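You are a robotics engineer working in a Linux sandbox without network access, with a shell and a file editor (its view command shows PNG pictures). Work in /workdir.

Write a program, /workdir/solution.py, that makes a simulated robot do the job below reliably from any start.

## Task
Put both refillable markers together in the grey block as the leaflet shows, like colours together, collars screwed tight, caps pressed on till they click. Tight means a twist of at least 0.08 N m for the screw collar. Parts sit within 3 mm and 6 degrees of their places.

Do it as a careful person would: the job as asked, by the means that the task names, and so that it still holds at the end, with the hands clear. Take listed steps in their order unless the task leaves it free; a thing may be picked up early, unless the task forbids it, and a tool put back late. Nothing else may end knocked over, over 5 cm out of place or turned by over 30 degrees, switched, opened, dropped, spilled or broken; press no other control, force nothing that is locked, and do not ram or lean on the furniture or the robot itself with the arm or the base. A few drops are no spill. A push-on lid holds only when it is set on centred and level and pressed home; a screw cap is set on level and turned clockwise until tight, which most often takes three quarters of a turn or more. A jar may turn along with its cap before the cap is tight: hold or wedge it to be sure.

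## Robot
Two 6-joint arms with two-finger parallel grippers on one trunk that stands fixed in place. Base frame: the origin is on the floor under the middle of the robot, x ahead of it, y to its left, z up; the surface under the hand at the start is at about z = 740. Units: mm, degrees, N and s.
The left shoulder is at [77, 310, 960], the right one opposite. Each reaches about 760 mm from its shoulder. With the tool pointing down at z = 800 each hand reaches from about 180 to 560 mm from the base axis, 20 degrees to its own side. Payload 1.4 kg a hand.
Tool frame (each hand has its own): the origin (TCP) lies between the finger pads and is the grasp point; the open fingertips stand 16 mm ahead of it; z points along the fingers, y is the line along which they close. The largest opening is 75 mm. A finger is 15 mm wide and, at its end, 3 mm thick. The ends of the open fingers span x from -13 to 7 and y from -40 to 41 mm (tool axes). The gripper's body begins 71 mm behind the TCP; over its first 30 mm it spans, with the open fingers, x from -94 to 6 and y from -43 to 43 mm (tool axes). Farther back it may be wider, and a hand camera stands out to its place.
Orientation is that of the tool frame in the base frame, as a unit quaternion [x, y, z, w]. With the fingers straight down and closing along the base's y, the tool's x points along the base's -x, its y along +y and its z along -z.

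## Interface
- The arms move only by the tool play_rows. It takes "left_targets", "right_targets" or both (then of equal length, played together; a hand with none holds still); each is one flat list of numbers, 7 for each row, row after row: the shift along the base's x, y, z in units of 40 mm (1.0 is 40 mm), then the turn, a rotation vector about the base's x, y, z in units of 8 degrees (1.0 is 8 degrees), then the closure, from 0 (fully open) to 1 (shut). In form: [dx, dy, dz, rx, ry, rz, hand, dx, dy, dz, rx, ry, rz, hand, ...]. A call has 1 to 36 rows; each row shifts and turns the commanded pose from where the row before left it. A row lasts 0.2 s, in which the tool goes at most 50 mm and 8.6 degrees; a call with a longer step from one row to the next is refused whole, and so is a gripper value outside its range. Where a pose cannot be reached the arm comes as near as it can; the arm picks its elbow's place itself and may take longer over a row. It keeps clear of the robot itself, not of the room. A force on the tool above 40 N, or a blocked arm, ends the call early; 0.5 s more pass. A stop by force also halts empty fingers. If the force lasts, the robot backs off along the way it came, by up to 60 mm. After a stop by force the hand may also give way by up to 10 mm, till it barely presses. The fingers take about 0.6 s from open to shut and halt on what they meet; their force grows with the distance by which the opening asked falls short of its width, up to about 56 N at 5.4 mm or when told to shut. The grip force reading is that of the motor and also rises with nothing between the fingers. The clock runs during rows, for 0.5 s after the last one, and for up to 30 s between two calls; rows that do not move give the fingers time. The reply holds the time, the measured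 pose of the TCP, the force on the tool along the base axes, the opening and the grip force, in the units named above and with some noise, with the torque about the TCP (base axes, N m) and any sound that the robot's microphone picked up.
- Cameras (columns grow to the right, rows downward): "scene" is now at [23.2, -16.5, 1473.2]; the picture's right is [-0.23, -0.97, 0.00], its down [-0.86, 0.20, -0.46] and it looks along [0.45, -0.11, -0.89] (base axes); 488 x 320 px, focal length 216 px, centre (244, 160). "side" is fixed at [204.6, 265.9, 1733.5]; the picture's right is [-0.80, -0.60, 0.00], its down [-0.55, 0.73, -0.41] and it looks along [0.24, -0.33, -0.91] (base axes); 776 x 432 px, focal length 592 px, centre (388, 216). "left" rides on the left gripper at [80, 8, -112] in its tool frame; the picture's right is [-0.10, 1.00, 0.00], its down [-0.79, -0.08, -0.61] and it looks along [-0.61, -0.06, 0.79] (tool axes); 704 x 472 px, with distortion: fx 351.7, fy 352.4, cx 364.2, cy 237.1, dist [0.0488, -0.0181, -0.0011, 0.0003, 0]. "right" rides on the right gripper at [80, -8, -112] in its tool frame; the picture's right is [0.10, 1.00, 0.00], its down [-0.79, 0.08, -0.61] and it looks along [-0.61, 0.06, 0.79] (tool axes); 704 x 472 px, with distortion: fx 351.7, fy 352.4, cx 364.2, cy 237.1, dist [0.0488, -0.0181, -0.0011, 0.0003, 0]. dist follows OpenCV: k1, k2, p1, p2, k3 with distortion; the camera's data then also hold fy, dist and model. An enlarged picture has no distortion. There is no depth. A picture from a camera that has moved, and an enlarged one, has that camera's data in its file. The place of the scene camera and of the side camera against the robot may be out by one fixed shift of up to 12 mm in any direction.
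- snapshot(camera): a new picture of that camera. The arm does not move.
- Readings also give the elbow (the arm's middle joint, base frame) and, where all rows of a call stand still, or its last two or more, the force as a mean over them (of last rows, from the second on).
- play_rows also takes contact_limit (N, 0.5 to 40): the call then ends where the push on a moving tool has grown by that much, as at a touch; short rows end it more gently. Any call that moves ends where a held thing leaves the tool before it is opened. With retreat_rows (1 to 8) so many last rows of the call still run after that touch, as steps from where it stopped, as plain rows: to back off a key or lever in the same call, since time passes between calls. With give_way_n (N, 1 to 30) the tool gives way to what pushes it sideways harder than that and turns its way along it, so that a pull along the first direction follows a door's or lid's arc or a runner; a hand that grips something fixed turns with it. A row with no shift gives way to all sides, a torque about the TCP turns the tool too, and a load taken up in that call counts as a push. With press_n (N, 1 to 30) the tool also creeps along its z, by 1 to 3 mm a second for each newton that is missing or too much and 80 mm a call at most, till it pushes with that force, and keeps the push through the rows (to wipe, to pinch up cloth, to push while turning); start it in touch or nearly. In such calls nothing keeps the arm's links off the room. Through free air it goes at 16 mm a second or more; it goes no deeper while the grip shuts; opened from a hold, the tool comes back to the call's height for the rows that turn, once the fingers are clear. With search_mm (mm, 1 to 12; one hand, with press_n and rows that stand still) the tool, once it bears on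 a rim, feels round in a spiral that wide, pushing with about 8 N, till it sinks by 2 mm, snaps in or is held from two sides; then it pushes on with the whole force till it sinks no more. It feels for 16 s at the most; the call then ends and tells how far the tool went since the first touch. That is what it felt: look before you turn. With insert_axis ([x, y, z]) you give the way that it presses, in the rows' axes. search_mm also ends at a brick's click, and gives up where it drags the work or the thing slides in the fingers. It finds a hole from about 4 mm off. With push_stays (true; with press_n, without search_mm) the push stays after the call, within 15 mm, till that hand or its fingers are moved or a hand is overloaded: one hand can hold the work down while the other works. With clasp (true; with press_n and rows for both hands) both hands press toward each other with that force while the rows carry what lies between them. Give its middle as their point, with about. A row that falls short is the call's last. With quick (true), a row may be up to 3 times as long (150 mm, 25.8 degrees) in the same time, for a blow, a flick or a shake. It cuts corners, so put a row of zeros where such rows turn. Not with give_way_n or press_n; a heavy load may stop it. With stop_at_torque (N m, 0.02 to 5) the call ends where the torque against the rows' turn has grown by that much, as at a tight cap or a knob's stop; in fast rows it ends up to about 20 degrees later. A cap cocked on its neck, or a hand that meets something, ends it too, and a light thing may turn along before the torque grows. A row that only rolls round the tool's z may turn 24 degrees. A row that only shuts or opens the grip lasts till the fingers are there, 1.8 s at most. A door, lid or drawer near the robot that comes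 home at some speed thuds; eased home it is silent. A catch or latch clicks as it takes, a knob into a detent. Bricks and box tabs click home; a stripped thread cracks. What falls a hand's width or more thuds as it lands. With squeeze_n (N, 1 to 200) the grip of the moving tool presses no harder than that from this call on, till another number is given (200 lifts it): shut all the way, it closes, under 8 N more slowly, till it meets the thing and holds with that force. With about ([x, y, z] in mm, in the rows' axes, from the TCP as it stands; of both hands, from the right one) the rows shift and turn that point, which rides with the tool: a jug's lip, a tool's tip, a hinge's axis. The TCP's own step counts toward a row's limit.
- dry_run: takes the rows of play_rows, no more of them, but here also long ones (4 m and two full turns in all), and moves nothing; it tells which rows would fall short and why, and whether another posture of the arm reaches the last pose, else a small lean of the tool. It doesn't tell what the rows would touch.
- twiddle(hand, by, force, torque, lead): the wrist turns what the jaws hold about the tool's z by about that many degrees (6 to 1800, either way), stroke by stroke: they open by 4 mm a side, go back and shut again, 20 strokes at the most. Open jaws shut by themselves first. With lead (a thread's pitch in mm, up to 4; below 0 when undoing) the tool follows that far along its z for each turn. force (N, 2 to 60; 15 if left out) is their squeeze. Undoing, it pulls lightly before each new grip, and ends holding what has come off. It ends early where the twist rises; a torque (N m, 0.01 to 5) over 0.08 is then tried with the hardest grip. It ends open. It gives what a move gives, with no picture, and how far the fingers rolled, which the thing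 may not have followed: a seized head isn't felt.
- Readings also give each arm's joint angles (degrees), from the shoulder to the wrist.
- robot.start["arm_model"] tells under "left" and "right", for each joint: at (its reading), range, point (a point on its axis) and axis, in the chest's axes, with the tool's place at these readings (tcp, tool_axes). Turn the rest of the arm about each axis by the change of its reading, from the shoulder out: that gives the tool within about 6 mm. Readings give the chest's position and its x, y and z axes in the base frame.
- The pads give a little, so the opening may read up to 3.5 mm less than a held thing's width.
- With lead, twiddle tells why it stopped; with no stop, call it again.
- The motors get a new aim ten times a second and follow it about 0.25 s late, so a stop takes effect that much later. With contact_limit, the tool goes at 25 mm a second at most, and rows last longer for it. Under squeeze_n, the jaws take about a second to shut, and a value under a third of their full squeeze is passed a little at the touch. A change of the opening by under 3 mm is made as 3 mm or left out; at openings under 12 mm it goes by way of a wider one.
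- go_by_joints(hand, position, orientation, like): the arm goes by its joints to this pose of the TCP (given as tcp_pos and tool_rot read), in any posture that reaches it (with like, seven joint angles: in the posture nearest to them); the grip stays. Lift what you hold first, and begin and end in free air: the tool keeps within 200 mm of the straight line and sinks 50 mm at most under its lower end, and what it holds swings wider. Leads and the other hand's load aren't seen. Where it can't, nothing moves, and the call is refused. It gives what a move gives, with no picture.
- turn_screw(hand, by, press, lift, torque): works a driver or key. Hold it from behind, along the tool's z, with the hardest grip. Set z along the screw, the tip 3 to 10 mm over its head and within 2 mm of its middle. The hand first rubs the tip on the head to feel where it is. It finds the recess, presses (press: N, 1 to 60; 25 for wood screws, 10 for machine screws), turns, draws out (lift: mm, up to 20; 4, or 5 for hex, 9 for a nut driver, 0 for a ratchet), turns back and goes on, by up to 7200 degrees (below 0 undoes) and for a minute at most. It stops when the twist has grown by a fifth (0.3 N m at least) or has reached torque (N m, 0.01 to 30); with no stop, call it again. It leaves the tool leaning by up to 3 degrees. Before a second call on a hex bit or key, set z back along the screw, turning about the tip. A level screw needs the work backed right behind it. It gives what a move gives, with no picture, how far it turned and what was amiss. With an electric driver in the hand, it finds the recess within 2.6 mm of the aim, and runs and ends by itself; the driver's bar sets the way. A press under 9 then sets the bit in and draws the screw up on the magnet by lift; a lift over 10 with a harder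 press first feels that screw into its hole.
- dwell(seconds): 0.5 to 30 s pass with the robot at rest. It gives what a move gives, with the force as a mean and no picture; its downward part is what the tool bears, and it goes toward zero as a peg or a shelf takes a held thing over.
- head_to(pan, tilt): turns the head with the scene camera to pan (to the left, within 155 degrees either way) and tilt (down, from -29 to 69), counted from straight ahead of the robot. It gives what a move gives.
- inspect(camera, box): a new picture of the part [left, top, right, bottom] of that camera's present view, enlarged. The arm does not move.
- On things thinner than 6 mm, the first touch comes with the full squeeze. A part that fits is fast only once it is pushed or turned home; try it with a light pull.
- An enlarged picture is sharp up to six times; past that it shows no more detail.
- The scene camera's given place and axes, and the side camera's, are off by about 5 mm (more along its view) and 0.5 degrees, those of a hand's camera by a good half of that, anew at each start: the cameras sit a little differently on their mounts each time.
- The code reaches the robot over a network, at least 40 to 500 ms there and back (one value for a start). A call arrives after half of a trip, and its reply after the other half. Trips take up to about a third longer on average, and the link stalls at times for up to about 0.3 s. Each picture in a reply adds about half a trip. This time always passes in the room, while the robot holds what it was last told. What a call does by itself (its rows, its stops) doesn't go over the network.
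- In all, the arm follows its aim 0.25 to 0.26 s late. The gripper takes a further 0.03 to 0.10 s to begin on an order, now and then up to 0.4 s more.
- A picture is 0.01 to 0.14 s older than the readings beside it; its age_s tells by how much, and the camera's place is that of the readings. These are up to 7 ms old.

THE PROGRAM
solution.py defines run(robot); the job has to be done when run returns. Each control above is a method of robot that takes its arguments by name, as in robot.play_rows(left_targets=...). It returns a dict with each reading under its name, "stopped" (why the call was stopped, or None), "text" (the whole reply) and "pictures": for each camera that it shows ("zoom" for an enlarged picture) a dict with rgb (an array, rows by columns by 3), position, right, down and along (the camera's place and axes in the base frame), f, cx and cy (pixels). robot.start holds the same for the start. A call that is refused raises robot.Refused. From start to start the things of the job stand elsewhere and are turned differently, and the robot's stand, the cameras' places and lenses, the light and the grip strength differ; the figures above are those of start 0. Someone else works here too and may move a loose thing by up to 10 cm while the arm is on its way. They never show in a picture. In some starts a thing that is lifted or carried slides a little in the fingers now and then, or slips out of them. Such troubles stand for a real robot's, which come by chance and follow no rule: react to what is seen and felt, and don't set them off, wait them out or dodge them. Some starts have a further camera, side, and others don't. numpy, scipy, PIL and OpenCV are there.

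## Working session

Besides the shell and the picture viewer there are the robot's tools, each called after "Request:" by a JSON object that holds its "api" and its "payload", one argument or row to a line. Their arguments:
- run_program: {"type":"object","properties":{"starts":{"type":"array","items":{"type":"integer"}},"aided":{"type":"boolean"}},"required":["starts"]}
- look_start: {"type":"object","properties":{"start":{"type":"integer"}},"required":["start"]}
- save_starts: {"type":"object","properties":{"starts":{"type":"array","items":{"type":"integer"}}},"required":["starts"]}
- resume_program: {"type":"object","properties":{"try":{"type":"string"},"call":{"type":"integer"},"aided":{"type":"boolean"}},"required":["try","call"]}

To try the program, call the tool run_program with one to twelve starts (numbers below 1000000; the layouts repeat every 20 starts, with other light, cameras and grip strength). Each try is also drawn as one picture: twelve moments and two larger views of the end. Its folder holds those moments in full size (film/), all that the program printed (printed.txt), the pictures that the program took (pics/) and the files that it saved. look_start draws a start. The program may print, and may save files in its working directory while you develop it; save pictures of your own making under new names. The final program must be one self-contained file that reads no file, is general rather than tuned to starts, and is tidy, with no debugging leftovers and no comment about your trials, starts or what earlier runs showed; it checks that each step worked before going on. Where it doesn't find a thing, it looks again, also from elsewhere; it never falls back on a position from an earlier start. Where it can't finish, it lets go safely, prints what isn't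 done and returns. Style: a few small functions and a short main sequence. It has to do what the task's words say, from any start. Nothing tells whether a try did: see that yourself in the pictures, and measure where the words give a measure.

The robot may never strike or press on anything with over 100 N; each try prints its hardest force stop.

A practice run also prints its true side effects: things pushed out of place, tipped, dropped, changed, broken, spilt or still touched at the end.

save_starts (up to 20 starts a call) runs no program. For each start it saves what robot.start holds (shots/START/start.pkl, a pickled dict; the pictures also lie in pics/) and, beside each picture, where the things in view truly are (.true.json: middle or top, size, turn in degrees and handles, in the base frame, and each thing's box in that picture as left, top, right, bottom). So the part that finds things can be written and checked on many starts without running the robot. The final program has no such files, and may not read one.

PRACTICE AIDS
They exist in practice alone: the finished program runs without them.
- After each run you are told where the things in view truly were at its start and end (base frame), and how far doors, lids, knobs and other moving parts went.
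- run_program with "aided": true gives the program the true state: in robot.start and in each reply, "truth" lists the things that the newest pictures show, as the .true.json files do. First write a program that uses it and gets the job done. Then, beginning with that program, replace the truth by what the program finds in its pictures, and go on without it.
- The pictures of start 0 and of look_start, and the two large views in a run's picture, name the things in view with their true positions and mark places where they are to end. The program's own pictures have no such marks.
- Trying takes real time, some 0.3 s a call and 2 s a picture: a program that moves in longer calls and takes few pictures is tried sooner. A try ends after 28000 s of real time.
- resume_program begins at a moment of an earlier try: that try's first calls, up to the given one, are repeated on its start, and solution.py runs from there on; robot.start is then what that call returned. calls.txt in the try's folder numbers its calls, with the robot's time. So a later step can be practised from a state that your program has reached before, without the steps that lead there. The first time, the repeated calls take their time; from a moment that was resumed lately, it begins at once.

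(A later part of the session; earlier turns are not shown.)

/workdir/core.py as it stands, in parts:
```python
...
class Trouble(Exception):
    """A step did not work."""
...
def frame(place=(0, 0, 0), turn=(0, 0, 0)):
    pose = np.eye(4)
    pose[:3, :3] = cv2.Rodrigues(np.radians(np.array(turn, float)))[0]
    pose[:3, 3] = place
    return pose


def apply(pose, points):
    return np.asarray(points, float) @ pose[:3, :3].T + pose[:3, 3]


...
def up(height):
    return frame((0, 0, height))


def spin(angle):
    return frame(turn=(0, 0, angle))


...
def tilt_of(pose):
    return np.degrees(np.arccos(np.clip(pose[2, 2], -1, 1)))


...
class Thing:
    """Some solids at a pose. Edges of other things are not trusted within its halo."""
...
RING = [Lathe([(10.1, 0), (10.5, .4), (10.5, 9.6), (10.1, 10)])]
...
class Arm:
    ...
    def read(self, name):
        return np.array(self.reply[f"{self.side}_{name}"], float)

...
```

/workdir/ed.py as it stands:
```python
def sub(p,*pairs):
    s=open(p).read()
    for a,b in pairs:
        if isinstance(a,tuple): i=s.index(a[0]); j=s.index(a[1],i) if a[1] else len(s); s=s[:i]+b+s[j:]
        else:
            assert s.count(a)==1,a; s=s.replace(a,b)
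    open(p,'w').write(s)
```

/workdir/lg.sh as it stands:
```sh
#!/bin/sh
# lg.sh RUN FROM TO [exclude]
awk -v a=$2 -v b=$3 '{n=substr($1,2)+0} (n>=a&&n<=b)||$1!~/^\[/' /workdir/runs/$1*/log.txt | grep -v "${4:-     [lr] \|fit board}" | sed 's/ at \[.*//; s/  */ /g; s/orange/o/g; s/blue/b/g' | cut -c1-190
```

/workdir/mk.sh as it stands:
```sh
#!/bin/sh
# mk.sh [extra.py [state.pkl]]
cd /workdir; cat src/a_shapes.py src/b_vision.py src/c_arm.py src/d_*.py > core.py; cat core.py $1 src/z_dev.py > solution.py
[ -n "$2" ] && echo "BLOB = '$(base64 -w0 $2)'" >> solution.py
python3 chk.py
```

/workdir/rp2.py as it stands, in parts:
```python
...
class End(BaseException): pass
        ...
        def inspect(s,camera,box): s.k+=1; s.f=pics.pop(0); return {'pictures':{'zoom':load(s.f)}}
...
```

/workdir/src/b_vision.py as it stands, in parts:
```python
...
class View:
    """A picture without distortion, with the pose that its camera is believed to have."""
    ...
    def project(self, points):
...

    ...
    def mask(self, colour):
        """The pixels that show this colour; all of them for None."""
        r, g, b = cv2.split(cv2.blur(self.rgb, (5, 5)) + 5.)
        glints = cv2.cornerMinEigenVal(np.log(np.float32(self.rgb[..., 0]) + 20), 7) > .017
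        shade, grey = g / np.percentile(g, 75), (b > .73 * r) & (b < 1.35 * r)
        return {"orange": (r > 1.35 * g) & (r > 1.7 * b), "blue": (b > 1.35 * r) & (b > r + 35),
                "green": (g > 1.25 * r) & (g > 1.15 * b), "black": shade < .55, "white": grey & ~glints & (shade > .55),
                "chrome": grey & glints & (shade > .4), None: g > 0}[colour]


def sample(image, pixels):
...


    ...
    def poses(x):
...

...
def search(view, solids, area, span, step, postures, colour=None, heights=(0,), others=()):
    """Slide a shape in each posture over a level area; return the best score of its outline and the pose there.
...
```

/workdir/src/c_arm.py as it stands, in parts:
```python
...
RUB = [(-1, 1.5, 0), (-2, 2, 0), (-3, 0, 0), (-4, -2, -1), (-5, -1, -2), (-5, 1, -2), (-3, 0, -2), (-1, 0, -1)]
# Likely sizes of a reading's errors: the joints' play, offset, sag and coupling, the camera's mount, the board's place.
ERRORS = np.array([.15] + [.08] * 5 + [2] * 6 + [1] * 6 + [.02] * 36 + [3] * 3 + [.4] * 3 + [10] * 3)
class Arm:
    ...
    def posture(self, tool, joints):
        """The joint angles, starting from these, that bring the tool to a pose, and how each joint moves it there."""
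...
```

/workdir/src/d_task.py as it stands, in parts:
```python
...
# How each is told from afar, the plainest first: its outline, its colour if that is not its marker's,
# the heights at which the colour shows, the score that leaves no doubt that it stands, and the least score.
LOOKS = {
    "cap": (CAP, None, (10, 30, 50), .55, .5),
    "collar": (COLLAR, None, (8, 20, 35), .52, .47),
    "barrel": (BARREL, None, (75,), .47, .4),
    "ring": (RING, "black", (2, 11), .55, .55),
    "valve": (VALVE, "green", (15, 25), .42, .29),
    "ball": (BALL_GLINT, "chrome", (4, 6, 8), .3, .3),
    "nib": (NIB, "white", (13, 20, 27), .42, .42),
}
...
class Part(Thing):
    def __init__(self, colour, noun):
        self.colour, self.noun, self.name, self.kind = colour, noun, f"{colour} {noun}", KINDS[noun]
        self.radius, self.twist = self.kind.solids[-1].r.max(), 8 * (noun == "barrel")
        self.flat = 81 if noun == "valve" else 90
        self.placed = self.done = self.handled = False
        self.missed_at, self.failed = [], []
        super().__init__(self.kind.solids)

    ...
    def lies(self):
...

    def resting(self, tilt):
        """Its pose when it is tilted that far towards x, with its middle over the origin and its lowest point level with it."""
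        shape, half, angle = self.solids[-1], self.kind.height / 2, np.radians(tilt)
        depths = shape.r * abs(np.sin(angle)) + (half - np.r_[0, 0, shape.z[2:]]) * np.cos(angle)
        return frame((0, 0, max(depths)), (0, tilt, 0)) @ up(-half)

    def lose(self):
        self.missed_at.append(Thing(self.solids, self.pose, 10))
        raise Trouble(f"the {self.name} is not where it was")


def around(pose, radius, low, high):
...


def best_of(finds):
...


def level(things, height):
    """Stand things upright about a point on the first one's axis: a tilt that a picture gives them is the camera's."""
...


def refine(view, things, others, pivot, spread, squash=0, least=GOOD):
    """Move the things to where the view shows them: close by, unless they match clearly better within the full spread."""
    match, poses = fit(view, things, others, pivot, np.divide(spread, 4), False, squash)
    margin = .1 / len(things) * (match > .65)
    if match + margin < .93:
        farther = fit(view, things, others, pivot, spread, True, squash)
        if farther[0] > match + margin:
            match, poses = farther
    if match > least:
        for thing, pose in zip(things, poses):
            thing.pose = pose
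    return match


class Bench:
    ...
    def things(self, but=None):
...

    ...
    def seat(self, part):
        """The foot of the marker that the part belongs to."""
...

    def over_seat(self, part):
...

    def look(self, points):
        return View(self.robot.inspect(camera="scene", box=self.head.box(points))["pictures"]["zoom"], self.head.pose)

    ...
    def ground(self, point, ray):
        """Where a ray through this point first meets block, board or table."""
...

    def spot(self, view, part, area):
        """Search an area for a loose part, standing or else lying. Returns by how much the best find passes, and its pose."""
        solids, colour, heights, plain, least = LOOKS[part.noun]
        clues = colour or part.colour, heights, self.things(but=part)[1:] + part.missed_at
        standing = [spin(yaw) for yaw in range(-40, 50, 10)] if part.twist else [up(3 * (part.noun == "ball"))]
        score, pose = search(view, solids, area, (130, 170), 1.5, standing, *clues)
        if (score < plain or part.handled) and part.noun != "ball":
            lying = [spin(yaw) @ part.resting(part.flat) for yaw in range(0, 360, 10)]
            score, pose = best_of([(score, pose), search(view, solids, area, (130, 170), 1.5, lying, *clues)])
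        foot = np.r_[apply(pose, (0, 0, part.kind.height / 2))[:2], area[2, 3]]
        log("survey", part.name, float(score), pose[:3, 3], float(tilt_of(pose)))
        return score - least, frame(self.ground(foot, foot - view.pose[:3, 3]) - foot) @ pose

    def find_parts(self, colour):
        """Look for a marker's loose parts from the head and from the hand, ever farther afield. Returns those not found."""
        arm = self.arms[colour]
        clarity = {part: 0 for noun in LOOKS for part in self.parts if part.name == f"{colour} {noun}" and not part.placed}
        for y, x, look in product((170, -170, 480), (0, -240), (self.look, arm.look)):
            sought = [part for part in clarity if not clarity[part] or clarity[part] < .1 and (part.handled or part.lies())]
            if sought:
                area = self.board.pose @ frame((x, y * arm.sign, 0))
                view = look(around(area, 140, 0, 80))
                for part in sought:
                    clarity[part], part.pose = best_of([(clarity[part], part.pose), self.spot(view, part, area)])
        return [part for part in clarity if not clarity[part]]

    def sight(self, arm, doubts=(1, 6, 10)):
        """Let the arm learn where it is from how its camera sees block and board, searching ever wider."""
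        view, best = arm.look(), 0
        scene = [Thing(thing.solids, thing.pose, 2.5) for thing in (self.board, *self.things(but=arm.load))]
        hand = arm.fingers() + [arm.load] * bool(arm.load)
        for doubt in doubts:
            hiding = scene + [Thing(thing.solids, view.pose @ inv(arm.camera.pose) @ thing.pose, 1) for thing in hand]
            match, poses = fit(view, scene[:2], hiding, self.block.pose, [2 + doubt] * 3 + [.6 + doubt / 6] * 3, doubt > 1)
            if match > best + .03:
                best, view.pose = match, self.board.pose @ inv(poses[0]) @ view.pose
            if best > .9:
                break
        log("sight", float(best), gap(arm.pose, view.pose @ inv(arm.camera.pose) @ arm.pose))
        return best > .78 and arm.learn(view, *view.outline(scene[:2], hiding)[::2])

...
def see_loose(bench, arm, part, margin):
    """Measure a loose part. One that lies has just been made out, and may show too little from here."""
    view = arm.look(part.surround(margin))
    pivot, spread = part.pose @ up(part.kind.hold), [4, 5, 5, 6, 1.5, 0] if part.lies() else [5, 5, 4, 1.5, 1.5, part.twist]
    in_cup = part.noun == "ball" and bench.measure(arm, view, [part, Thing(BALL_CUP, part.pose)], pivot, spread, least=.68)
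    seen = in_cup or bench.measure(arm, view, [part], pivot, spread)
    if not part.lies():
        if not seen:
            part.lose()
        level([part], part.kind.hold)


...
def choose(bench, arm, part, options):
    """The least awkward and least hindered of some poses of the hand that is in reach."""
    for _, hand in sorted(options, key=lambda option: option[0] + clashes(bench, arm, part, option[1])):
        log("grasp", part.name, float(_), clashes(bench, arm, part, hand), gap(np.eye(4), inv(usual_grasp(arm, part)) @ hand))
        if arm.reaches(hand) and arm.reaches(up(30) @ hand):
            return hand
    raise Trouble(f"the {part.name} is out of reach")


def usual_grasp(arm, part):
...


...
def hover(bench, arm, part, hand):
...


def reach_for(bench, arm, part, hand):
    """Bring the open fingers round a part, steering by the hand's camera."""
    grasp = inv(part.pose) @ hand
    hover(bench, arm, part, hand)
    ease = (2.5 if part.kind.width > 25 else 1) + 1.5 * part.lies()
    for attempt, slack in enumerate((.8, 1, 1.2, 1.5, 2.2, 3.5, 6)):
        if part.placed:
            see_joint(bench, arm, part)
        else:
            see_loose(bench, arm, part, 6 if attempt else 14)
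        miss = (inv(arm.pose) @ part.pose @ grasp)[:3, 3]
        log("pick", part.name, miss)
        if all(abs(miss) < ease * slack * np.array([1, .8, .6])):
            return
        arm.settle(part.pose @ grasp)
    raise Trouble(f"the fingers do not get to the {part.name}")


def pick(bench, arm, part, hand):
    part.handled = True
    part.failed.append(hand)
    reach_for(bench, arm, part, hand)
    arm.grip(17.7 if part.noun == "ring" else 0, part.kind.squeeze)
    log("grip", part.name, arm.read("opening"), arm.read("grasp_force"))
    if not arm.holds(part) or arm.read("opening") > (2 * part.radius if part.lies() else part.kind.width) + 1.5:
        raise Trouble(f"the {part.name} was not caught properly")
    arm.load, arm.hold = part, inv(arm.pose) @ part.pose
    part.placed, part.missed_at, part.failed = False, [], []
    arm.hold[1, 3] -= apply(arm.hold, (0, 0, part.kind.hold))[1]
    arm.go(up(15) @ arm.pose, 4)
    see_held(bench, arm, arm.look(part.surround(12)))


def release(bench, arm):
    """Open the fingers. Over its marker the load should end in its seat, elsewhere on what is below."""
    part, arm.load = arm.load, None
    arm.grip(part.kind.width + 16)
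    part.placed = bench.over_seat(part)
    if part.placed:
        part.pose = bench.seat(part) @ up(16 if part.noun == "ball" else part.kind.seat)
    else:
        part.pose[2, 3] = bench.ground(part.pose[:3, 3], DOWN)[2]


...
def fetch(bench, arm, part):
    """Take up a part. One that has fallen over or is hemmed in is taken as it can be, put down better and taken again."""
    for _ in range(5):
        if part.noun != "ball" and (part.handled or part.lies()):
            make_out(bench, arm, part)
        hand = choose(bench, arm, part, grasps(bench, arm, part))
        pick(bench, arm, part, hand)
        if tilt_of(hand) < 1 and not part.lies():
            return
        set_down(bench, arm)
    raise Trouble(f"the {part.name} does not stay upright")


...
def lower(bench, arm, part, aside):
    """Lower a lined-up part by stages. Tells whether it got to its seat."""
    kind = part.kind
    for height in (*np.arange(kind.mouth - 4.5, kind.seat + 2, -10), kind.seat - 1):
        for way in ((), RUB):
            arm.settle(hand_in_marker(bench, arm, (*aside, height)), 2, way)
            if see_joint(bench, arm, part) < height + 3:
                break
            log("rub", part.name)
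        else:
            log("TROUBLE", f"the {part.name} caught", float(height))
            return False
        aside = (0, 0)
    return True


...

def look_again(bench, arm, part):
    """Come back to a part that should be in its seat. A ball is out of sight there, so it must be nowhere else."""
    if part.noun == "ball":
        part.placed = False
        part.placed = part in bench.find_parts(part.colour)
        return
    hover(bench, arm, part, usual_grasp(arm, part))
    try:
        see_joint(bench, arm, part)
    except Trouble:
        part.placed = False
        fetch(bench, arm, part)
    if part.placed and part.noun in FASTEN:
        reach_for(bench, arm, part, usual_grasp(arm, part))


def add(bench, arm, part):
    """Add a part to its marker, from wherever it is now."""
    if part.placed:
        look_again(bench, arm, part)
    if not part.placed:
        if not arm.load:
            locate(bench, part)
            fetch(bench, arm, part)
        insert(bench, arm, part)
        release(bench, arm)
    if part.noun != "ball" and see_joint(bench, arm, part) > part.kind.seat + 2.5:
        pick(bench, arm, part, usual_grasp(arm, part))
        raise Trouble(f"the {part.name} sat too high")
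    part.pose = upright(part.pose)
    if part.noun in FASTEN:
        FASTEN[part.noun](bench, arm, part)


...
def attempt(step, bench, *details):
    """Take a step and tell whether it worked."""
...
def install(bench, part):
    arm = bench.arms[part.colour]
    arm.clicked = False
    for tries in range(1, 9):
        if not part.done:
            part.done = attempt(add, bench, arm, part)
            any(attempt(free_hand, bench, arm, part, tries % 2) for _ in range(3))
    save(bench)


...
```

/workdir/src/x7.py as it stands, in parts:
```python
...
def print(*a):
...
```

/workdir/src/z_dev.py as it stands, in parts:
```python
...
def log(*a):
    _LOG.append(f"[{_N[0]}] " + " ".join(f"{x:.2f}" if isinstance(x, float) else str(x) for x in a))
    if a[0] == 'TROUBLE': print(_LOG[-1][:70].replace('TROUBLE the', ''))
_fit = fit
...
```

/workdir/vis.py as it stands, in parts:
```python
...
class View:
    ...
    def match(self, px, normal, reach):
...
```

```bash
cd /workdir && for r in 026 027 028 029 030 031 033 038 039; do for d in runs/${r}_*; do echo -n "${d##*/}: "; grep -h -E " rub |caught [0-9]" $d/log.txt | sed -E 's/^\[[0-9]+\] //; s/TROUBLE the //; s/orange/o/; s/blue/b/' | tr '\n' ';' | cut -c1-260; echo; done; done 2>/dev/null | grep -v '^$'
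```

```text
026_start116: 
026_start121: 
026_start124: 
027_start115: 
027_start118: 
027_start121: 
027_start125: 
028_start101: rub o collar;rub o collar;o collar caught 81.50;rub o collar;rub o collar;o collar caught 81.50;
028_start116: 
028_start122: 
028_start124: rub o cap;
028_start126: rub b collar;rub b collar;b collar caught 78.00;rub b cap;
029_start100: 
029_start102: 
029_start103: 
029_start104: 
029_start105: rub o barrel;rub o barrel;o barrel caught 10.50;
029_start108: 
030_start100: 
030_start102: 
030_start103: 
030_start105: 
030_start108: 
030_start110: 
031_start103: 
031_start114: rub o cap;
033_start101: 
033_start104: 
033_start107: 
033_start112: 
033_start118: rub b collar;
033_start136: rub b barrel;rub b barrel;b barrel caught 10.50;rub b ball;
038_start101: rub o barrel;rub o ring;
038_start104: 
038_start107: 
038_start112: rub o barrel;rub o barrel;o barrel caught 10.50;rub o barrel;rub o barrel;o barrel caught 10.50;rub o barrel;rub o barrel;o barrel caught 10.50;rub o barrel;rub o barrel;o barrel caught 10.50;rub o barrel;rub o barrel;o barrel caught 10.50;
039_start101: rub o barrel;rub o barrel;o barrel caught 10.50;
039_start104: rub o collar;rub o collar;rub o collar;o collar caught 81.50;rub o collar;rub o collar;o collar caught 81.50;rub o collar;rub o collar;o collar caught 81.50;rub o collar;rub o collar;o collar caught 81.50;rub o collar;rub o collar;o collar caught 81.50;rub b c
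039_start107: rub o ring;
039_start112: 
039_start118: rub o collar;rub o collar;o collar caught 81.50;rub o collar;rub o collar;o collar caught 81.50;
039_start136: 
```

```bash
cd /workdir && for d in 028_start101 039_start118 028_start126; do echo "== $d"; n=$(grep -m1 -E "collar caught" runs/$d/log.txt | sed -E 's/^\[([0-9]+).*/\1/'); ./lg.sh $d $((n-8)) $((n+34)) "far|learn|fit|hold|line|rub" | cut -c1-100 | sed -E 's/ M \[.*//' | paste - - | cut -c1-170 | head -24; done
```

```text
== 028_start101
[342] fit o_collar q 0.95 d [-0.05 -0. 0.01 -0.02 -0.03 0. ]	[342] hold [-1.79 -0.01 -0.29 0.01 0.17 28.85]
[342] fit o_barrel+ q 0.73 d [-0.11 -0.01 -0.05 -0.09 0.04 0. ]	[342] far o_barrel+ q 0.83 d [ 0.05 -0.13 -0.13 -0.63 -0.28 -0. ]
[342] joint o collar [ -1.28 0.82 100.82 0.02 0.03 -8.86]	[343] l 8 [ 0.3 -0.6 -2.8 0. -0. -0. ] t 456.90 F [-2.2, 1.7, -0.3]
[344] fit o_collar q 0.95 d [ 0.02 -0.01 -0.04 -0. 0.05 0. ]	[344] hold [-1.78 -0.02 -0.33 0.02 0.22 28.85]
[344] fit o_barrel+ q 0.73 d [-0.15 -0.02 -0.05 -0.09 0.05 0. ]	[344] far o_barrel+ q 0.83 d [ 0.1 -0.23 -0.22 -0.58 -0.16 -0. ]
[344] joint o collar [-0.73 0.49 98.33 -0. 0.05 -8.98]	[344] line o collar [ 0.47 -0.17 0.17 -0. -0.05 0.09]
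[345] l 4 [ 0.3 -0.2 -7. 0. -0. 0. ] t 459.40 F [-0.1, -0.4, 1.3]	[346] fit o_collar q 0.89 d [-0.02 0. 0.04 -0.01 -0.09 -0. ]
[346] hold [-1.8 -0.02 -0.29 -0.01 0.14 28.85]	[346] fit o_barrel+ q 0.70 d [-0.5 -0.46 0.04 -0.07 0.06 -0. ]
[346] far o_barrel+ q 0.79 d [-0.16 -0.84 -0.21 -0.6 -0.15 -0. ]	[346] joint o collar [ 0.14 0.22 93.27 -0.07 -0.04 -9.01]
[347] l 6 [ -0. -1. -10.8 0.1 0. -0. ] t 462.30 F [-0.1, 0.5, 4.7]	[348] fit o_collar q 0.89 d [-0.02 -0.01 -0.05 0. 0.53 0. ]
[348] hold [-1.86 -0.03 -0.32 0.12 0.66 28.85]	[348] fit o_barrel+ q 0.80 d [-0.32 0.14 -0.1 -0.08 0.1 -0. ]
[348] far o_barrel+ q 0.87 d [-0.3 0.2 -0.1 -0.37 0.18 -0. ]	[348] joint o collar [ 2.19 -1.18 86.12 0.07 -0.02 -9.01]
[348] rub o collar	[349] l 11 [-1.3 0.6 -2.1 -0.2 -0.2 -0. ] t 466.20 F [-4.4, 2.9, 4.8]
[350] fit o_collar q 0.85 d [-0.25 0.01 0.04 -0.03 1.1 -0. ]	[350] hold [-2.19 -0.02 -0.24 0.38 1.75 28.85]
[350] fit o_barrel+ q 0.80 d [-0.19 -0.23 0.09 -0.08 0.11 0. ]	[350] far o_barrel+ q 0.89 d [-0.07 -0.25 0.02 -0.32 0.32 -0. ]
[350] joint o collar [ 2.49 -1.44 85.88 0.41 0.35 -8.99]	[350] rub o collar
[350] TROUBLE the o collar caught 81.50	[351] l 9 [-2.1 1.5 15.3 -0.6 -0.6 0.1] t 469.80 F [-1.1, 1.7, 0.2]
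[352] fit o_collar q 0.94 d [-0.17 -0.01 -0.02 0.01 0.4 0. ]	[352] hold [-2.4 -0.02 -0.25 0.49 2.14 28.85]
[352] fit o_barrel+ q 0.78 d [ 0.49 0.29 0.08 0.01 -0.02 -0. ]	[352] far o_barrel+ q 0.78 d [ 1.01 -0.14 -0.29 -0.34 -0.17 -0. ]
[352] joint o collar [-3.02 2.25 94.68 0.65 0.85 -9.07]	[352] line o collar [ 2.2 -1.5 3.82 -0.71 -0.8 0.14]
[353] l 8 [ 1.3 -0.3 1.9 -0.5 -0.5 0.1] t 473.10 F [1.9, -0.4, -0.1]	[354] fit o_collar q 0.97 d [-0.09 0. 0.03 -0.01 0.11 -0. ]
[354] hold [-2.49 -0.02 -0.21 0.51 2.24 28.85]	[354] fit o_barrel+ q 0.81 d [-0.06 -0.47 0.33 -0.05 0.06 -0. ]
[354] far o_barrel+ q 0.86 d [ 0.17 -0.72 0.24 -0.46 -0.09 -0. ]	[354] joint o collar [-2.98 1.87 95.05 0.32 0.63 -8.73]
[354] line o collar [ 2.16 -1.13 3.45 -0.37 -0.6 -0.26]	[355] l 8 [ 1.1 -0.8 1.8 -0.2 -0.3 -0.2] t 476.40 F [-2.4, 0.4, -0.5]
== 039_start118
[557] fit o_collar q 0.84 d [ 0.02 0.01 0.01 0. -0.03 0. ]	[557] hold [ 0.07 -0.01 0.73 0.12 0.28 29.12]
[557] fit o_barrel+ q 0.87 d [-0.09 -0.37 0.07 0.01 -0.03 -0. ]	[557] far o_barrel+ q 0.90 d [ 0.11 -0.62 -0.17 -0.02 -0.08 -0. ]
[557] joint o collar [-1.6 0.67 97.37 0.19 0.02 -8.79]	[557] line o collar [ 1.33 -0.58 1.13 -0.19 -0. 0.18]
[558] l 8 [ 0.6 -0.5 0.3 -0.1 -0. 0. ] t 510.60 F [-0.1, 0.0, -0.8]	[559] fit o_collar q 0.83 d [ 0.01 0.02 0.03 -0. -0.05 0. ]
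[559] hold [ 0.09 0. 0.76 0.1 0.23 29.12]	[559] fit o_barrel+ q 0.87 d [-0.01 -0.32 0.09 0. -0.03 -0. ]
[559] far o_barrel+ q 0.88 d [ 0.13 -0.5 -0.07 -0.05 -0.07 -0. ]	[559] joint o collar [-1.03 -0.35 98.14 0.15 -0.04 -8.85]
[559] line o collar [ 0.77 0.44 0.36 -0.14 0.05 0.21]	[560] l 4 [ 0.3 0. -6.9 -0. 0. 0.1] t 512.70 F [-0.5, 0.4, 1.4]
[561] fit o_collar q 0.86 d [ 0.01 0.01 -0.05 -0.01 0.07 0. ]	[561] hold [ 0.09 0.01 0.71 0.11 0.31 29.12]
[561] fit o_barrel+ q 0.89 d [ 0.29 1.27 -0.55 0.02 -0.07 -0. ]	[561] far o_barrel+ q 0.89 d [ 0.5 1.17 -0.78 -0.09 -0.08 0. ]
[561] joint o collar [ 0.39 -0.99 93.59 0.11 -0.15 -8.73]	[562] l 7 [ 0.1 1.2 -11.4 -0.1 0. 0.1] t 515.50 F [0.7, 0.1, 7.5]
[563] fit o_collar q 0.84 d [-0.01 -0.01 0.04 0.02 0.15 -0. ]	[563] hold [ 0.07 0.01 0.76 0.17 0.45 29.12]
[563] fit o_barrel+ q 0.80 d [ 0.68 1.42 -0.2 -0.02 0.07 -0. ]	[563] far o_barrel+ q 0.87 d [ 0.93 1.4 -0.38 -0.29 0.3 -0. ]
[563] joint o collar [ 1.97 -2.03 86. -0.04 -0.37 -8.35]	[563] rub o collar
[564] l 12 [-0.3 1.7 -2.3 -0. 0.1 0.1] t 519.30 F [-4.0, 1.8, 3.7]	[565] fit o_collar q 0.87 d [-0.08 -0.01 -0. 0.01 0.4 -0. ]
[565] hold [-0.03 -0. 0.75 0.28 0.84 29.12]	[565] fit o_barrel+ q 0.76 d [-0.59 -0.57 0.03 -0.07 0.11 -0. ]
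[565] far o_barrel+ q 0.86 d [-0.41 -0.68 -0.14 -0.22 0.27 -0. ]	[565] joint o collar [ 2.03 -2.01 86.14 -0.77 -0.57 -8.62]
[565] rub o collar	[565] TROUBLE the o collar caught 81.50
[566] l 9 [-1.8 1.1 14.9 0.3 -0. 0. ] t 522.50 F [-1.5, 0.0, 0.3]	[567] fit o_collar q 0.88 d [-0.13 0. 0.03 0. 0.04 -0. ]
[567] hold [-0.16 -0. 0.78 0.29 0.88 29.12]	[567] fit o_barrel+ q 0.72 d [-0.51 -0.8 0.11 -0.12 0.06 0. ]
[567] far o_barrel+ q 0.77 d [-0.23 -0.98 -0.02 -0.7 -0.14 -0. ]	[567] joint o collar [-1.51 3.13 94.15 0.44 0.04 -8.23]
[567] line o collar [ 0.7 -2.61 4.35 -0.44 -0. -0.28]	[568] l 8 [ 0.3 -1.7 1.8 -0.2 -0.1 -0.2] t 525.50 F [2.4, -1.1, 0.8]
[569] fit o_collar q 0.84 d [ 0.01 -0.01 -0.02 -0.01 0.11 0. ]	[569] hold [-0.16 -0.01 0.76 0.31 0.99 29.12]
[569] fit o_barrel+ q 0.87 d [-0. -0.79 0.42 -0.03 0.02 -0. ]	[569] far o_barrel+ q 0.87 d [-0.01 -0.82 0.51 -0.23 -0.1 -0. ]
[569] joint o collar [-0.78 1.45 96.31 0.35 -0.14 -8.64]	[569] line o collar [-0.03 -0.93 2.19 -0.34 0.17 0.06]
== 028_start126
[467] fit b_collar q 0.80 d [-0.02 -0.01 0.01 0.01 0.05 0. ]	[467] far b_collar q 0.81 d [-0.03 -0.03 0. -0.03 0.24 0. ]
[467] hold [ -1.26 0.04 0.49 0.16 -0. -30.32]	[467] fit b_barrel+ q 0.65 d [-0. 0.35 0.22 0. 0.03 0. ]
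[467] far b_barrel+ q 0.77 d [0.2 0.24 0.29 0.81 0.41 0. ]	[467] joint b collar [ 0.37 -0.81 97.78 -0.09 0.01 9. ]
[467] line b collar [ 0.38 0.67 0.72 0.09 -0. -0.13]	[468] r 4 [ 0.5 0.4 -6.6 0. -0. -0. ] t 661.30 F [-2.0, -1.6, 0.5]
[469] fit b_collar q 0.83 d [ 0.01 0.01 -0.01 -0.03 -0.01 -0. ]	[469] far b_collar q 0.83 d [ 0.05 0.01 -0.04 -0.09 0.14 -0. ]
[469] hold [ -1.25 0.05 0.48 0.14 -0.02 -30.32]	[469] fit b_barrel+ q 0.83 d [-0.55 0.09 -0.02 -0.01 0.08 -0. ]
[469] far b_barrel+ q 0.83 d [-0.88 -0.21 0.42 -0.12 0.25 0. ]	[469] joint b collar [ 2.04 -0.16 93.15 -0.06 -0.12 8.96]
[470] r 6 [ -1.5 0.3 -10.8 0. 0.1 0. ] t 664.20 F [1.8, 2.0, 7.5]	[471] fit b_collar q 0.83 d [ 0.06 -0.01 0.01 -0.04 0.07 0. ]
[471] hold [ -1.2 0.04 0.5 0.08 0.03 -30.32]	[471] fit b_barrel+ q 0.86 d [-0.42 -0.02 -0.06 0.01 0.08 -0. ]
[471] far b_barrel+ q 0.75 d [-0.43 -0.07 0.01 0.05 0.31 0. ]	[471] joint b collar [ 2.14 0.07 84.16 -0.04 -0.3 8.95]
[472] r 4 [-1.2 0.1 -4.8 0. 0.1 -0. ] t 666.50 F [1.2, 1.5, 9.8]	[473] fit b_collar q 0.82 d [-0.16 0.02 0.01 0.04 1.07 -0. ]
[473] far b_collar q 0.82 d [-0.28 0.02 -0.02 0.04 1.58 -0. ]	[473] hold [ -1.42 0.05 0.52 -0.17 1.09 -30.32]
[473] fit b_barrel+ q 0.80 d [-0.37 -0.17 -0.23 -0. 0.04 -0. ]	[473] far b_barrel+ q 0.78 d [-0.01 0.12 -0.67 -0.02 0.29 0. ]
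[473] joint b collar [ 2.93 0.78 83.35 -0.31 0.05 8.91]	[473] rub b collar
[474] r 12 [-1.6 -0.7 -2.5 0.5 -0.5 0. ] t 670.60 F [-5.2, -2.8, 8.1]	[475] fit b_collar q 0.76 d [-0.08 0.02 -0.02 0.07 1.61 -0. ]
[475] far b_collar q 0.81 d [-0.58 0.02 -0.05 0.08 3.16 -0. ]	[475] hold [ -1.6 0.08 0.55 -0.53 2.68 -30.32]
[475] fit b_barrel+ q 0.77 d [-0.31 -0.39 -0.32 -0.03 0.02 -0. ]	[475] far b_barrel+ q 0.79 d [ 0.13 -0.02 -0.87 -0.16 0.31 0. ]
[475] joint b collar [ 3.57 1.42 82.88 -0.23 0.57 8.93]	[475] rub b collar
[475] TROUBLE the b collar caught 78.00	[476] r 9 [-1.6 -2. 18.2 0.7 -1. -0.1] t 674.10 F [-1.6, -1.8, -0.6]
[477] fit b_collar q 0.82 d [-0.29 0.01 -0. 0.04 0.56 -0. ]	[477] far b_collar q 0.90 d [-0.62 0. 0.01 -0. 1.77 0. ]
[477] hold [ -1.92 0.09 0.56 -0.64 3.24 -30.32]	[477] fit b_barrel+ q 0.65 d [ 0.27 0.34 0.33 -0.02 -0.03 -0. ]
[477] far b_barrel+ q 0.65 d [ 1.14 1.18 0.14 0.6 -0.05 -0. ]	[477] joint b collar [-3.49 -3.58 92.39 -0.51 1.26 8.96]
[477] line b collar [ 3.71 2.97 6.11 0.6 -1.22 -0.01]	[478] r 9 [ 2.2 2. 2.9 0.5 -0.8 0. ] t 677.60 F [-3.6, -1.3, -0.7]
[479] fit b_collar q 0.88 d [-0.17 0.01 0.01 0.02 0.17 -0. ]	[479] hold [ -2.11 0.11 0.57 -0.67 3.41 -30.32]
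```

```bash
cd /workdir && cat > t47.py <<'EOF'
import glob,re,numpy as np,collections
np.set_printoptions(suppress=True,precision=2,linewidth=200)
D=collections.defaultdict(list)
for d in sorted(glob.glob('runs/02[6-9]*')+glob.glob('runs/03[013-9]*')):
    try: L=open(d+'/log.txt').read().split('\n')
    except: continue
    for c in('orange','blue'):
        seq=[]; 
        for l in L:
            m=re.match(r'\[(\d+)\] (line|joint|rub|stroke) ?(.*)',l)
            if not m: continue
            if m[2]=='stroke' and seq: break
            if f'{c} collar' not in l: continue
            seq.append((m[2],[float(x) for x in re.findall(r'-?\d+\.?\d*',m[3])]))
        ks=''.join(s[0][0] for s in seq); i=ks.find('jljj')
        if i<0: i=ks.find('jljr')
        if i>=0:
            js=[seq[i][1][:3]]+[s[1][:3] for s in seq[i+2:i+5] if s[0]=='j']
            if ks[i+2:i+5]=='jjj': D[c].append(np.ravel(js))
            else: print(d,c,ks[i:i+6],np.ravel(js))
for c,v in D.items(): v=np.array(v); print(c,len(v)); print(v.mean(0)); print(v.std(0)); print(v.min(0)); print(v.max(0))
EOF
python3 t47.py
```

```text
runs/028_start101 orange jljjrj [-0.73  0.49 98.33]
runs/033_start118 blue jljrjj [ 0.24 -0.2  97.97]
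runs/039_start104 orange jljjrj [ 0.04  0.88 97.59]
runs/039_start118 orange jljjrj [-1.03 -0.35 98.14]
blue 14
[ 0.04 -0.12 98.48]
[0.46 0.42 0.71]
[-0.63 -0.81 96.8 ]
[ 1.    0.65 99.46]
orange 16
[-0.05  0.17 98.51]
[0.41 0.35 0.54]
[-0.68 -0.27 97.32]
[ 0.76  0.86 99.38]
```

```bash
cd /workdir && cat > t47.py <<'EOF'
import glob,re,numpy as np,collections,sys
np.set_printoptions(suppress=True,precision=1,linewidth=200)
for noun,ns in(('barrel',2),('valve',3),('ring',2),('collar',3),('nib',2),('cap',7)):
  D=collections.defaultdict(list)
  for d in sorted(sum((glob.glob('runs/'+g+'*') for g in sys.argv[1:]),[])):
    try: L=open(d+'/log.txt').read().split('\n')
    except: continue
    for c in('orange','blue'):
        seq=[]; s=1 if c=='orange' else -1; a=np.radians(-40*s); R=np.array([[np.cos(a),np.sin(a),0],[-s*np.sin(a),s*np.cos(a),0],[0,0,1]])
        for l in L:
            m=re.match(r'\[(\d+)\] (line|joint|rub|stroke) ?(.*)',l)
            if not m or f'{c} {noun}' not in l: continue
            seq.append((m[2],[float(x) for x in re.findall(r'-?\d+\.?\d*',m[3])]))
        ks=''.join(s[0][0] for s in seq); i=ks.find('jl'+'j'*ns)
        if i>=0: D[c].append(np.ravel([R@seq[k][1][:3] for k in [i,*range(i+2,i+2+min(ns,4))]]))
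  v=np.array(D['orange']+D['blue']); print(noun,len(v)); print(' mean',v.mean(0),'\n sd',v.std(0),'\n min',v.min(0),'\n max',v.max(0))
EOF
python3 t47.py '02[6-9]' '03[013-9]'
```

```text
barrel 61
 mean [-0.3 -0.1 17.6 -0.2 -0.1 11.5  0.1 -0.   0.3] 
 sd [0.4 0.4 0.7 0.4 0.4 0.9 0.5 0.3 0.2] 
 min [-1.7 -0.8 16.  -0.8 -0.9  9.7 -0.8 -0.8 -0.1] 
 max [ 0.2  1.1 19.3  0.8  0.7 13.4  1.6  0.6  0.9]
valve 37
 mean [-0.3 -0.  86.1 -0.   0.  80.8 -0.2 -0.  70.   0.4  0.1 66.1] 
 sd [0.4 0.3 0.7 0.6 0.4 0.9 0.6 0.4 1.  0.3 0.4 0.2] 
 min [-0.9 -0.6 84.5 -1.4 -0.6 78.3 -1.7 -0.7 66.8 -0.4 -0.7 65.7] 
 max [ 0.4  0.7 87.6  1.2  0.9 82.4  0.8  0.9 71.4  1.   0.8 66.9]
ring 31
 mean [-0.4  0.  99.1  0.   0.1 93.8  0.4  0.1 87.1] 
 sd [0.5 0.3 0.8 0.8 0.4 1.1 0.6 0.3 5. ] 
 min [-1.4 -0.5 97.2 -1.5 -0.5 91.6 -1.  -0.2 84.1] 
 max [  0.7   0.8 100.2   1.9   1.4  95.5   2.    0.8 114.2]
collar 33
 mean [-0.1  0.1 98.5 -0.2  0.  92.6 -0.   0.  82.2 -0.   0.1 79.3] 
 sd [0.4 0.4 0.6 0.8 0.6 0.9 0.7 0.5 0.9 0.6 0.2 0.8] 
 min [-0.7 -0.6 96.8 -2.  -1.1 89.8 -1.3 -0.8 80.1 -0.6 -0.1 78.8] 
 max [ 1.2  1.  99.5  1.5  1.5 94.5  1.7  1.3 84.2  2.7  1.3 83.3]
nib 28
 mean [ -0.3  -0.  114.1  -0.2  -0.  108.5   0.5   0.1  97.4] 
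 sd [0.3 0.4 0.6 0.6 0.4 0.9 0.4 0.5 0.3] 
 min [ -0.9  -0.7 112.8  -2.1  -0.8 106.3  -0.3  -0.6  96.7] 
 max [  0.3   0.6 115.7   0.8   0.9 109.9   1.3   1.2  98.2]
cap 21
 mean [ -0.5  -0.  132.   -0.5  -0.2 125.7  -0.2  -0.  115.5  -0.    0.1 105.7  -0.3  -0.1  96.1] 
 sd [0.7 0.6 0.6 0.6 0.5 1.2 0.6 0.7 1.  0.7 0.8 1.  0.5 0.5 0.9] 
 min [ -1.5  -1.  131.   -1.8  -0.9 123.9  -1.2  -1.7 113.4  -1.6  -1.3 103.2  -1.1  -0.7  94.3] 
 max [  0.8   1.6 133.4   0.8   1.2 128.3   1.1   1.3 117.2   1.4   2.  107.    0.6   0.8  97.6]
```

```bash
cd /workdir && cp -r src bak/src_039 && python3 - <<'EOF'
from ed import sub
sub('src/b_vision.py',
('''        shade, grey = g / np.percentile(g, 75), (b > .73 * r) & (b < 1.35 * r)
        return {"orange": (r > 1.35 * g) & (r > 1.7 * b), "blue": (b > 1.35 * r) & (b > r + 35),
                "green": (g > 1.25 * r) & (g > 1.15 * b), "black": shade < .55, "white": grey & ~glints & (shade > .55),
                "chrome": grey & glints & (shade > .4), None: g > 0}[colour]
''','''        light, grey = np.percentile(g, 75), (b > .73 * r) & (b < 1.35 * r)
        return {"orange": (r > 1.35 * g) & (r > 1.7 * b), "blue": (b > 1.35 * r) & (b > r + 35),
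                "green": (g > 1.25 * r) & (g > 1.15 * b), "black": np.max([r, g, b], 0) < .57 * light,
                "white": grey & ~glints & (g > .55 * light), "chrome": grey & glints & (g > .4 * light), None: g > 0}[colour]

    def share(self, colour, points):
        return sample(np.float32(self.mask(colour)), self.project(points)[None]).mean()
'''))
sub('src/c_arm.py',
('''# Likely sizes''','''HOP = [(0, 0, 6), (0, 0, 9), (-.5, 0, 9), (-.5, 0, 7), (-.5, 0, 5), (-.5, 0, 3), (-.5, 0, 1)]
# Likely sizes'''))
sub('src/d_task.py',
('''# the heights at which the colour shows, the score that leaves no doubt that it stands, and the least score.''',
 '''# the heights at which the colour shows, the score that leaves no doubt that it stands, and the least score otherwise.'''),
('''(13, 20, 27), .42, .42)''','''(13, 20, 27), .42, .49)'''),
('''        self.placed = self.done = self.handled = False
''','''        self.placed = self.let_in = self.done = self.handled = False
'''),
('''    def resting(self, tilt):''','''    def astray(self):
        """Whether it may be in any posture. To a ball they are all the same."""
        return self.noun != "ball" and (self.handled or self.lies())

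    def resting(self, tilt):'''),
('''    def lose(self):
        self.missed_at.append(Thing(self.solids, self.pose, 10))
        raise Trouble(f"the {self.name} is not where it was")
''','''    def lose(self, why="is not where it was"):
        self.missed_at.append(Thing(self.solids, self.pose, 10))
        raise Trouble(f"the {self.name} {why}")
'''),
('''    """Move the things to where the view shows them: close by, unless they match clearly better within the full spread."""
''','''    """Move the things to where the view shows them: close by, unless they match clearly better within the full spread.

    A ring also has to be black, since its outline fits the neck and the valve too.
    """
'''),
('''            match, poses = farther
''','''            match, poses = farther
    if things[0].solids is RING and view.share("black", around(poses[0], 9, 3, 7)) < .4:
        return 0.
'''),
('''        clues = colour or part.colour, heights, self.things(but=part)[1:] + part.missed_at
''','''        others = [Thing(other.solids, other.pose, 10) if other.noun == part.noun else other for other in self.things(but=part)[1:]]
        clues = colour or part.colour, heights, others + part.missed_at
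'''),
('''        if (score < plain or part.handled) and part.noun != "ball":
            lying = [spin(yaw) @ part.resting(part.flat) for yaw in range(0, 360, 10)]
            score, pose = best_of([(score, pose), search(view, solids, area, (130, 170), 1.5, lying, *clues)])
''','''        finds = [(score - min(plain, least), pose)]
        if (score < plain or part.handled) and part.noun != "ball":
            lying = [spin(yaw) @ part.resting(part.flat) for yaw in range(0, 360, 10)]
            score, pose = search(view, solids, area, (130, 170), 1.5, lying, *clues)
            finds.append((score - least, pose))
        margin, pose = best_of(finds)
'''),
('''log("survey", part.name, float(score), pose''','''log("survey", part.name, float(margin + least), pose'''),
('''        return score - least, frame(''','''        return margin, frame('''),
(('''    def find_parts(self, colour):''','''    def sight('''),'''    def find_parts(self, colour):
        """Look for a marker's loose parts from the head and from the hand, ever farther afield. Returns those not found."""
        arm = self.arms[colour]
        sought = [part for noun in LOOKS for part in self.parts if part.name == f"{colour} {noun}" and not part.placed]
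        for y, x, look in product((170, -170, 260), (0, -240), (self.look, arm.look)):
            if sought:
                area = self.board.pose @ frame((x, y * arm.sign, 0))
                view = look(around(area, 140, 0, 80))
                sought = [part for part in sought if not self.spot(view, part, area)]
        return sought

'''),
('''standing or else lying. Returns by how much the best find passes, and its pose."""''','''standing or else lying. Tells whether it is there."""'''),
(('''        foot = np.r_[apply(pose, (0, 0, part.kind.height / 2))''','''    def find_parts'''),'''        log("survey", part.name, float(margin + least), pose[:3, 3], float(tilt_of(pose)))
        if margin > 0:
            foot = np.r_[apply(pose, (0, 0, part.kind.height / 2))[:2], area[2, 3]]
            part.pose = frame(self.ground(foot, foot - view.pose[:3, 3]) - foot) @ pose
        return margin > 0

'''),
('''    """Measure a loose part. One that lies has just been made out, and may show too little from here."""''',
 '''    """Measure a loose part. One that is astray has just been made out, and may show too little from here."""'''),
('''    if not part.lies():
        if not seen:
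            part.lose()
        level([part], part.kind.hold)
''','''    if not (seen or part.astray()):
        part.lose()
    if not part.lies():
        level([part], part.kind.hold)
'''),
('''    raise Trouble(f"the {part.name} is out of reach")''','''    part.lose("is out of reach")'''),
('''    part.handled = True
    part.failed.append(hand)''','''    part.failed.append(hand)'''),
('''    part.placed, part.missed_at, part.failed = False, [], []
''','''    part.placed, part.let_in, part.missed_at, part.failed = False, False, [], []
'''),
('''    part.placed = bench.over_seat(part)
    if part.placed:
        part.pose = bench.seat(part) @ up(16 if part.noun == "ball" else part.kind.seat)
''','''    part.handled = True
    if bench.over_seat(part):
        bench.count_in(part)
'''),
('''    def look(self, points):
        return View(self.robot.inspect(camera="scene"''','''    def count_in(self, part):
        part.pose = self.seat(part) @ up(16 if part.noun == "ball" else part.kind.seat)
        part.placed = part.let_in = True

    def look(self, points):
        return View(self.robot.inspect(camera="scene"'''),
('''        if part.noun != "ball" and (part.handled or part.lies()):
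''','''        if part.astray():
'''),
(('''def look_again(''','''    hover(bench, arm, part, usual_grasp(arm, part))
    try:'''),'''def look_again(bench, arm, part):
    """Come back to a part that should be in its seat."""
'''),
('''    if part.placed:
        look_again(bench, arm, part)
''','''    if part.noun == "ball" and part.let_in:
        part.placed = False
        if part in bench.find_parts(part.colour):
            bench.count_in(part)
    elif part.placed:
        look_again(bench, arm, part)
'''),
('''    """Add a part to its marker, from wherever it is now."""''','''    """Add a part to its marker, from wherever it is now. A ball that fell over its barrel is in it if it is nowhere else."""'''),
('''            part.done = attempt(add, bench, arm, part)
''','''            part.done, part.handled = attempt(add, bench, arm, part), True
'''),
('''    """Lower a lined-up part by stages. Tells whether it got to its seat."""
    kind = part.kind
''','''    """Lower a lined-up part by stages, rubbing it in or easing it off where it catches. Tells whether it got to its seat."""
    kind, ways = part.kind, ((), RUB)
'''),
('''        for way in ((), RUB):''','''        for way in ways:'''),
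('''        aside = (0, 0)
''','''        aside, ways = -.6 * arm.pose[:2, 0], ((), HOP, RUB, HOP)
'''),
)
EOF
sed -n '/def spot/,/def sight/p' src/d_task.py; ./mk.sh src/x7.py; grep -l "find_parts" t*.py
```

```text
    def spot(self, view, part, area):
        """Search an area for a loose part, standing or else lying. Tells whether it is there."""
        solids, colour, heights, plain, least = LOOKS[part.noun]
        others = [Thing(other.solids, other.pose, 10) if other.noun == part.noun else other for other in self.things(but=part)[1:]]
        clues = colour or part.colour, heights, others + part.missed_at
        standing = [spin(yaw) for yaw in range(-40, 50, 10)] if part.twist else [up(3 * (part.noun == "ball"))]
        score, pose = search(view, solids, area, (130, 170), 1.5, standing, *clues)
        finds = [(score - min(plain, least), pose)]
        if (score < plain or part.handled) and part.noun != "ball":
            lying = [spin(yaw) @ part.resting(part.flat) for yaw in range(0, 360, 10)]
            score, pose = search(view, solids, area, (130, 170), 1.5, lying, *clues)
            finds.append((score - least, pose))
        margin, pose = best_of(finds)
        log("survey", part.name, float(margin + least), pose[:3, 3], float(tilt_of(pose)))
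        if margin > 0:
            foot = np.r_[apply(pose, (0, 0, part.kind.height / 2))[:2], area[2, 3]]
            part.pose = frame(self.ground(foot, foot - view.pose[:3, 3]) - foot) @ pose
        return margin > 0

    def find_parts(self, colour):
        """Look for a marker's loose parts from the head and from the hand, ever farther afield. Returns those not found."""
        arm = self.arms[colour]
        sought = [part for noun in LOOKS for part in self.parts if part.name == f"{colour} {noun}" and not part.placed]
        for y, x, look in product((170, -170, 260), (0, -240), (self.look, arm.look)):
            if sought:
                area = self.board.pose @ frame((x, y * arm.sign, 0))
                view = look(around(area, 140, 0, 80))
                sought = [part for part in sought if not self.spot(view, part, area)]
        return sought

    def sight(self, arm, doubts=(1, 6, 10)):
unused restore
```

```bash
cd /workdir && for d in runs/03[389]_*; do grep -h -E "DROP .* ball|RESULT .* ball True" $d/log.txt | tr '\n' ' ' | sed -E 's/\.[0-9]+//g' | awk -v d=${d##*/} '{print d, $0}'; done; for a in "039_start118" "039_start136"; do grep -h -E "RESULT .* ball True" runs/$a/log.txt | while read l; do set -- $l; python3 lt.py $a $7 $8 ball | sed -E 's/g\[[^]]*\]//g' | cut -c1-220 | head -9; echo --; done; done
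```

```text
033_start104 [166] DROP blue ball False [ 505 -147  874 ] [270] RESULT blue ball True False 151 270 
033_start107 [213] DROP blue ball True [ 463  -224  826] [250] RESULT blue ball True True 199 250 
033_start118 [172] DROP blue ball True [ 484 -235  866] [207] RESULT blue ball True True 154 207 
033_start136 [212] DROP blue ball True [ 465 -240  849] [247] RESULT blue ball True True 198 247 
038_start104 [175] DROP blue ball False [521  -99 875] [211] RESULT blue ball True True 157 211 
039_start104 [179] DROP blue ball False [524 -98 877] [217] RESULT blue ball True True 162 217 
039_start107 [216] DROP blue ball False [ 498 -141  864] [388] RESULT blue ball True True 199 388 
039_start118 [182] DROP blue ball over [557 -49 864] [419] RESULT blue ball True False 161 419 
039_start136 [197] DROP orange ball False [536  36 869] [345] RESULT orange ball True True 180 345 [366] DROP blue ball over [537 -53 868] [613] RESULT blue ball True False 345 613 
sv0.59(486,-236 0°)  p(-1.4,0.1,-18.9) p(-2.7,-0.7,1.6) p(-0.8,0.2,0.2) GRIP@175 10.8/11N T(470,-230,774 0°) T(541,-45,781 0°) DROP TROUBLE@182 d
 sv0.31(413,-543 0°)  TROUBLE@217 ll is not where it was
 sv0.31(413,-538 0°)  TROUBLE@252 ll is not where it was
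 sv0.31(410,-543 0°)  TROUBLE@287 ll is not where it was
 sv0.31(411,-538 0°)  TROUBLE@322 ll is not where it was
 sv0.32(408,-540 0°)  TROUBLE@357 ll is not where it was
 sv0.34(419,-433 0°)  TROUBLE@380 ll is not where it was
 sv0.33(414,-544 0°)  TROUBLE@415 ll is not where it was

--
sv0.51(466,222 0°)  p(2.6,1.3,-19.3) p(-0.4,-1.0,1.4) p(-0.5,0.5,0.6) GRIP@193 10.9/7N T(470,230,774 0°) T(532,72,780 34°) DROP TROUBLE@197 d
 sv0.59(546,64 0°) sv0.64(546,64 0°)  TROUBLE@211 ll is not where it was
 sv0.65(546,64 0°)  TROUBLE@235 ll is not where it was
 sv0.65(546,64 0°)  p(-5.0,0.3,-29.0) TROUBLE@261 ll is not where it was
 sv0.64(546,64 0°)  p(-8.9,-1.5,-42.1) STOP the force on the tool passed its limit at 50 N (th TROUBLE@286 e left arm was stopped
 sv0.68(546,64 0°)  p(-7.9,0.5,-26.5) p(-0.3,0.2,-1.2) p(-1.3,-0.6,-0.8) p(-0.7,-0.8,-0.6) GRIP@306 10.4/23N T(532,71,793 34°) down 14>0 T(349,62,773 34°) T(351,60,746 35°)  p(7.3,0.7,-25.9) p(1.4,1.6,0.2) p(0.8,-0.6,0.1
--
sv0.58(465,-240 0°)  p(-0.3,3.0,-24.2) p(-3.2,0.3,-2.2) p(-0.7,-0.3,0.2) GRIP@359 10.6/18N T(469,-231,773 5°) T(541,-46,781 5°) DROP TROUBLE@366 d
 sv0.36(415,-553 0°) sv0.37(415,-553 0°) sv0.35(415,-553 0°) sv0.36(415,-553 0°)  TROUBLE@401 ll is not where it was
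 sv0.34(416,-553 0°) sv0.37(416,-553 0°)  TROUBLE@436 ll is not where it was
 sv0.31(413,-556 0°) sv0.42(413,-556 0°)  TROUBLE@470 ll is not where it was
 sv0.34(416,-550 0°) sv0.39(416,-550 0°)  TROUBLE@505 ll is not where it was
 sv0.36(416,-553 0°) sv0.40(416,-553 0°)  TROUBLE@539 ll is not where it was
 sv0.34(415,-553 0°) sv0.37(416,-553 0°)  TROUBLE@574 ll is not where it was
 sv0.32(421,-554 0°) sv0.39(419,-553 0°)  TROUBLE@609 ll is not where it was

--
```

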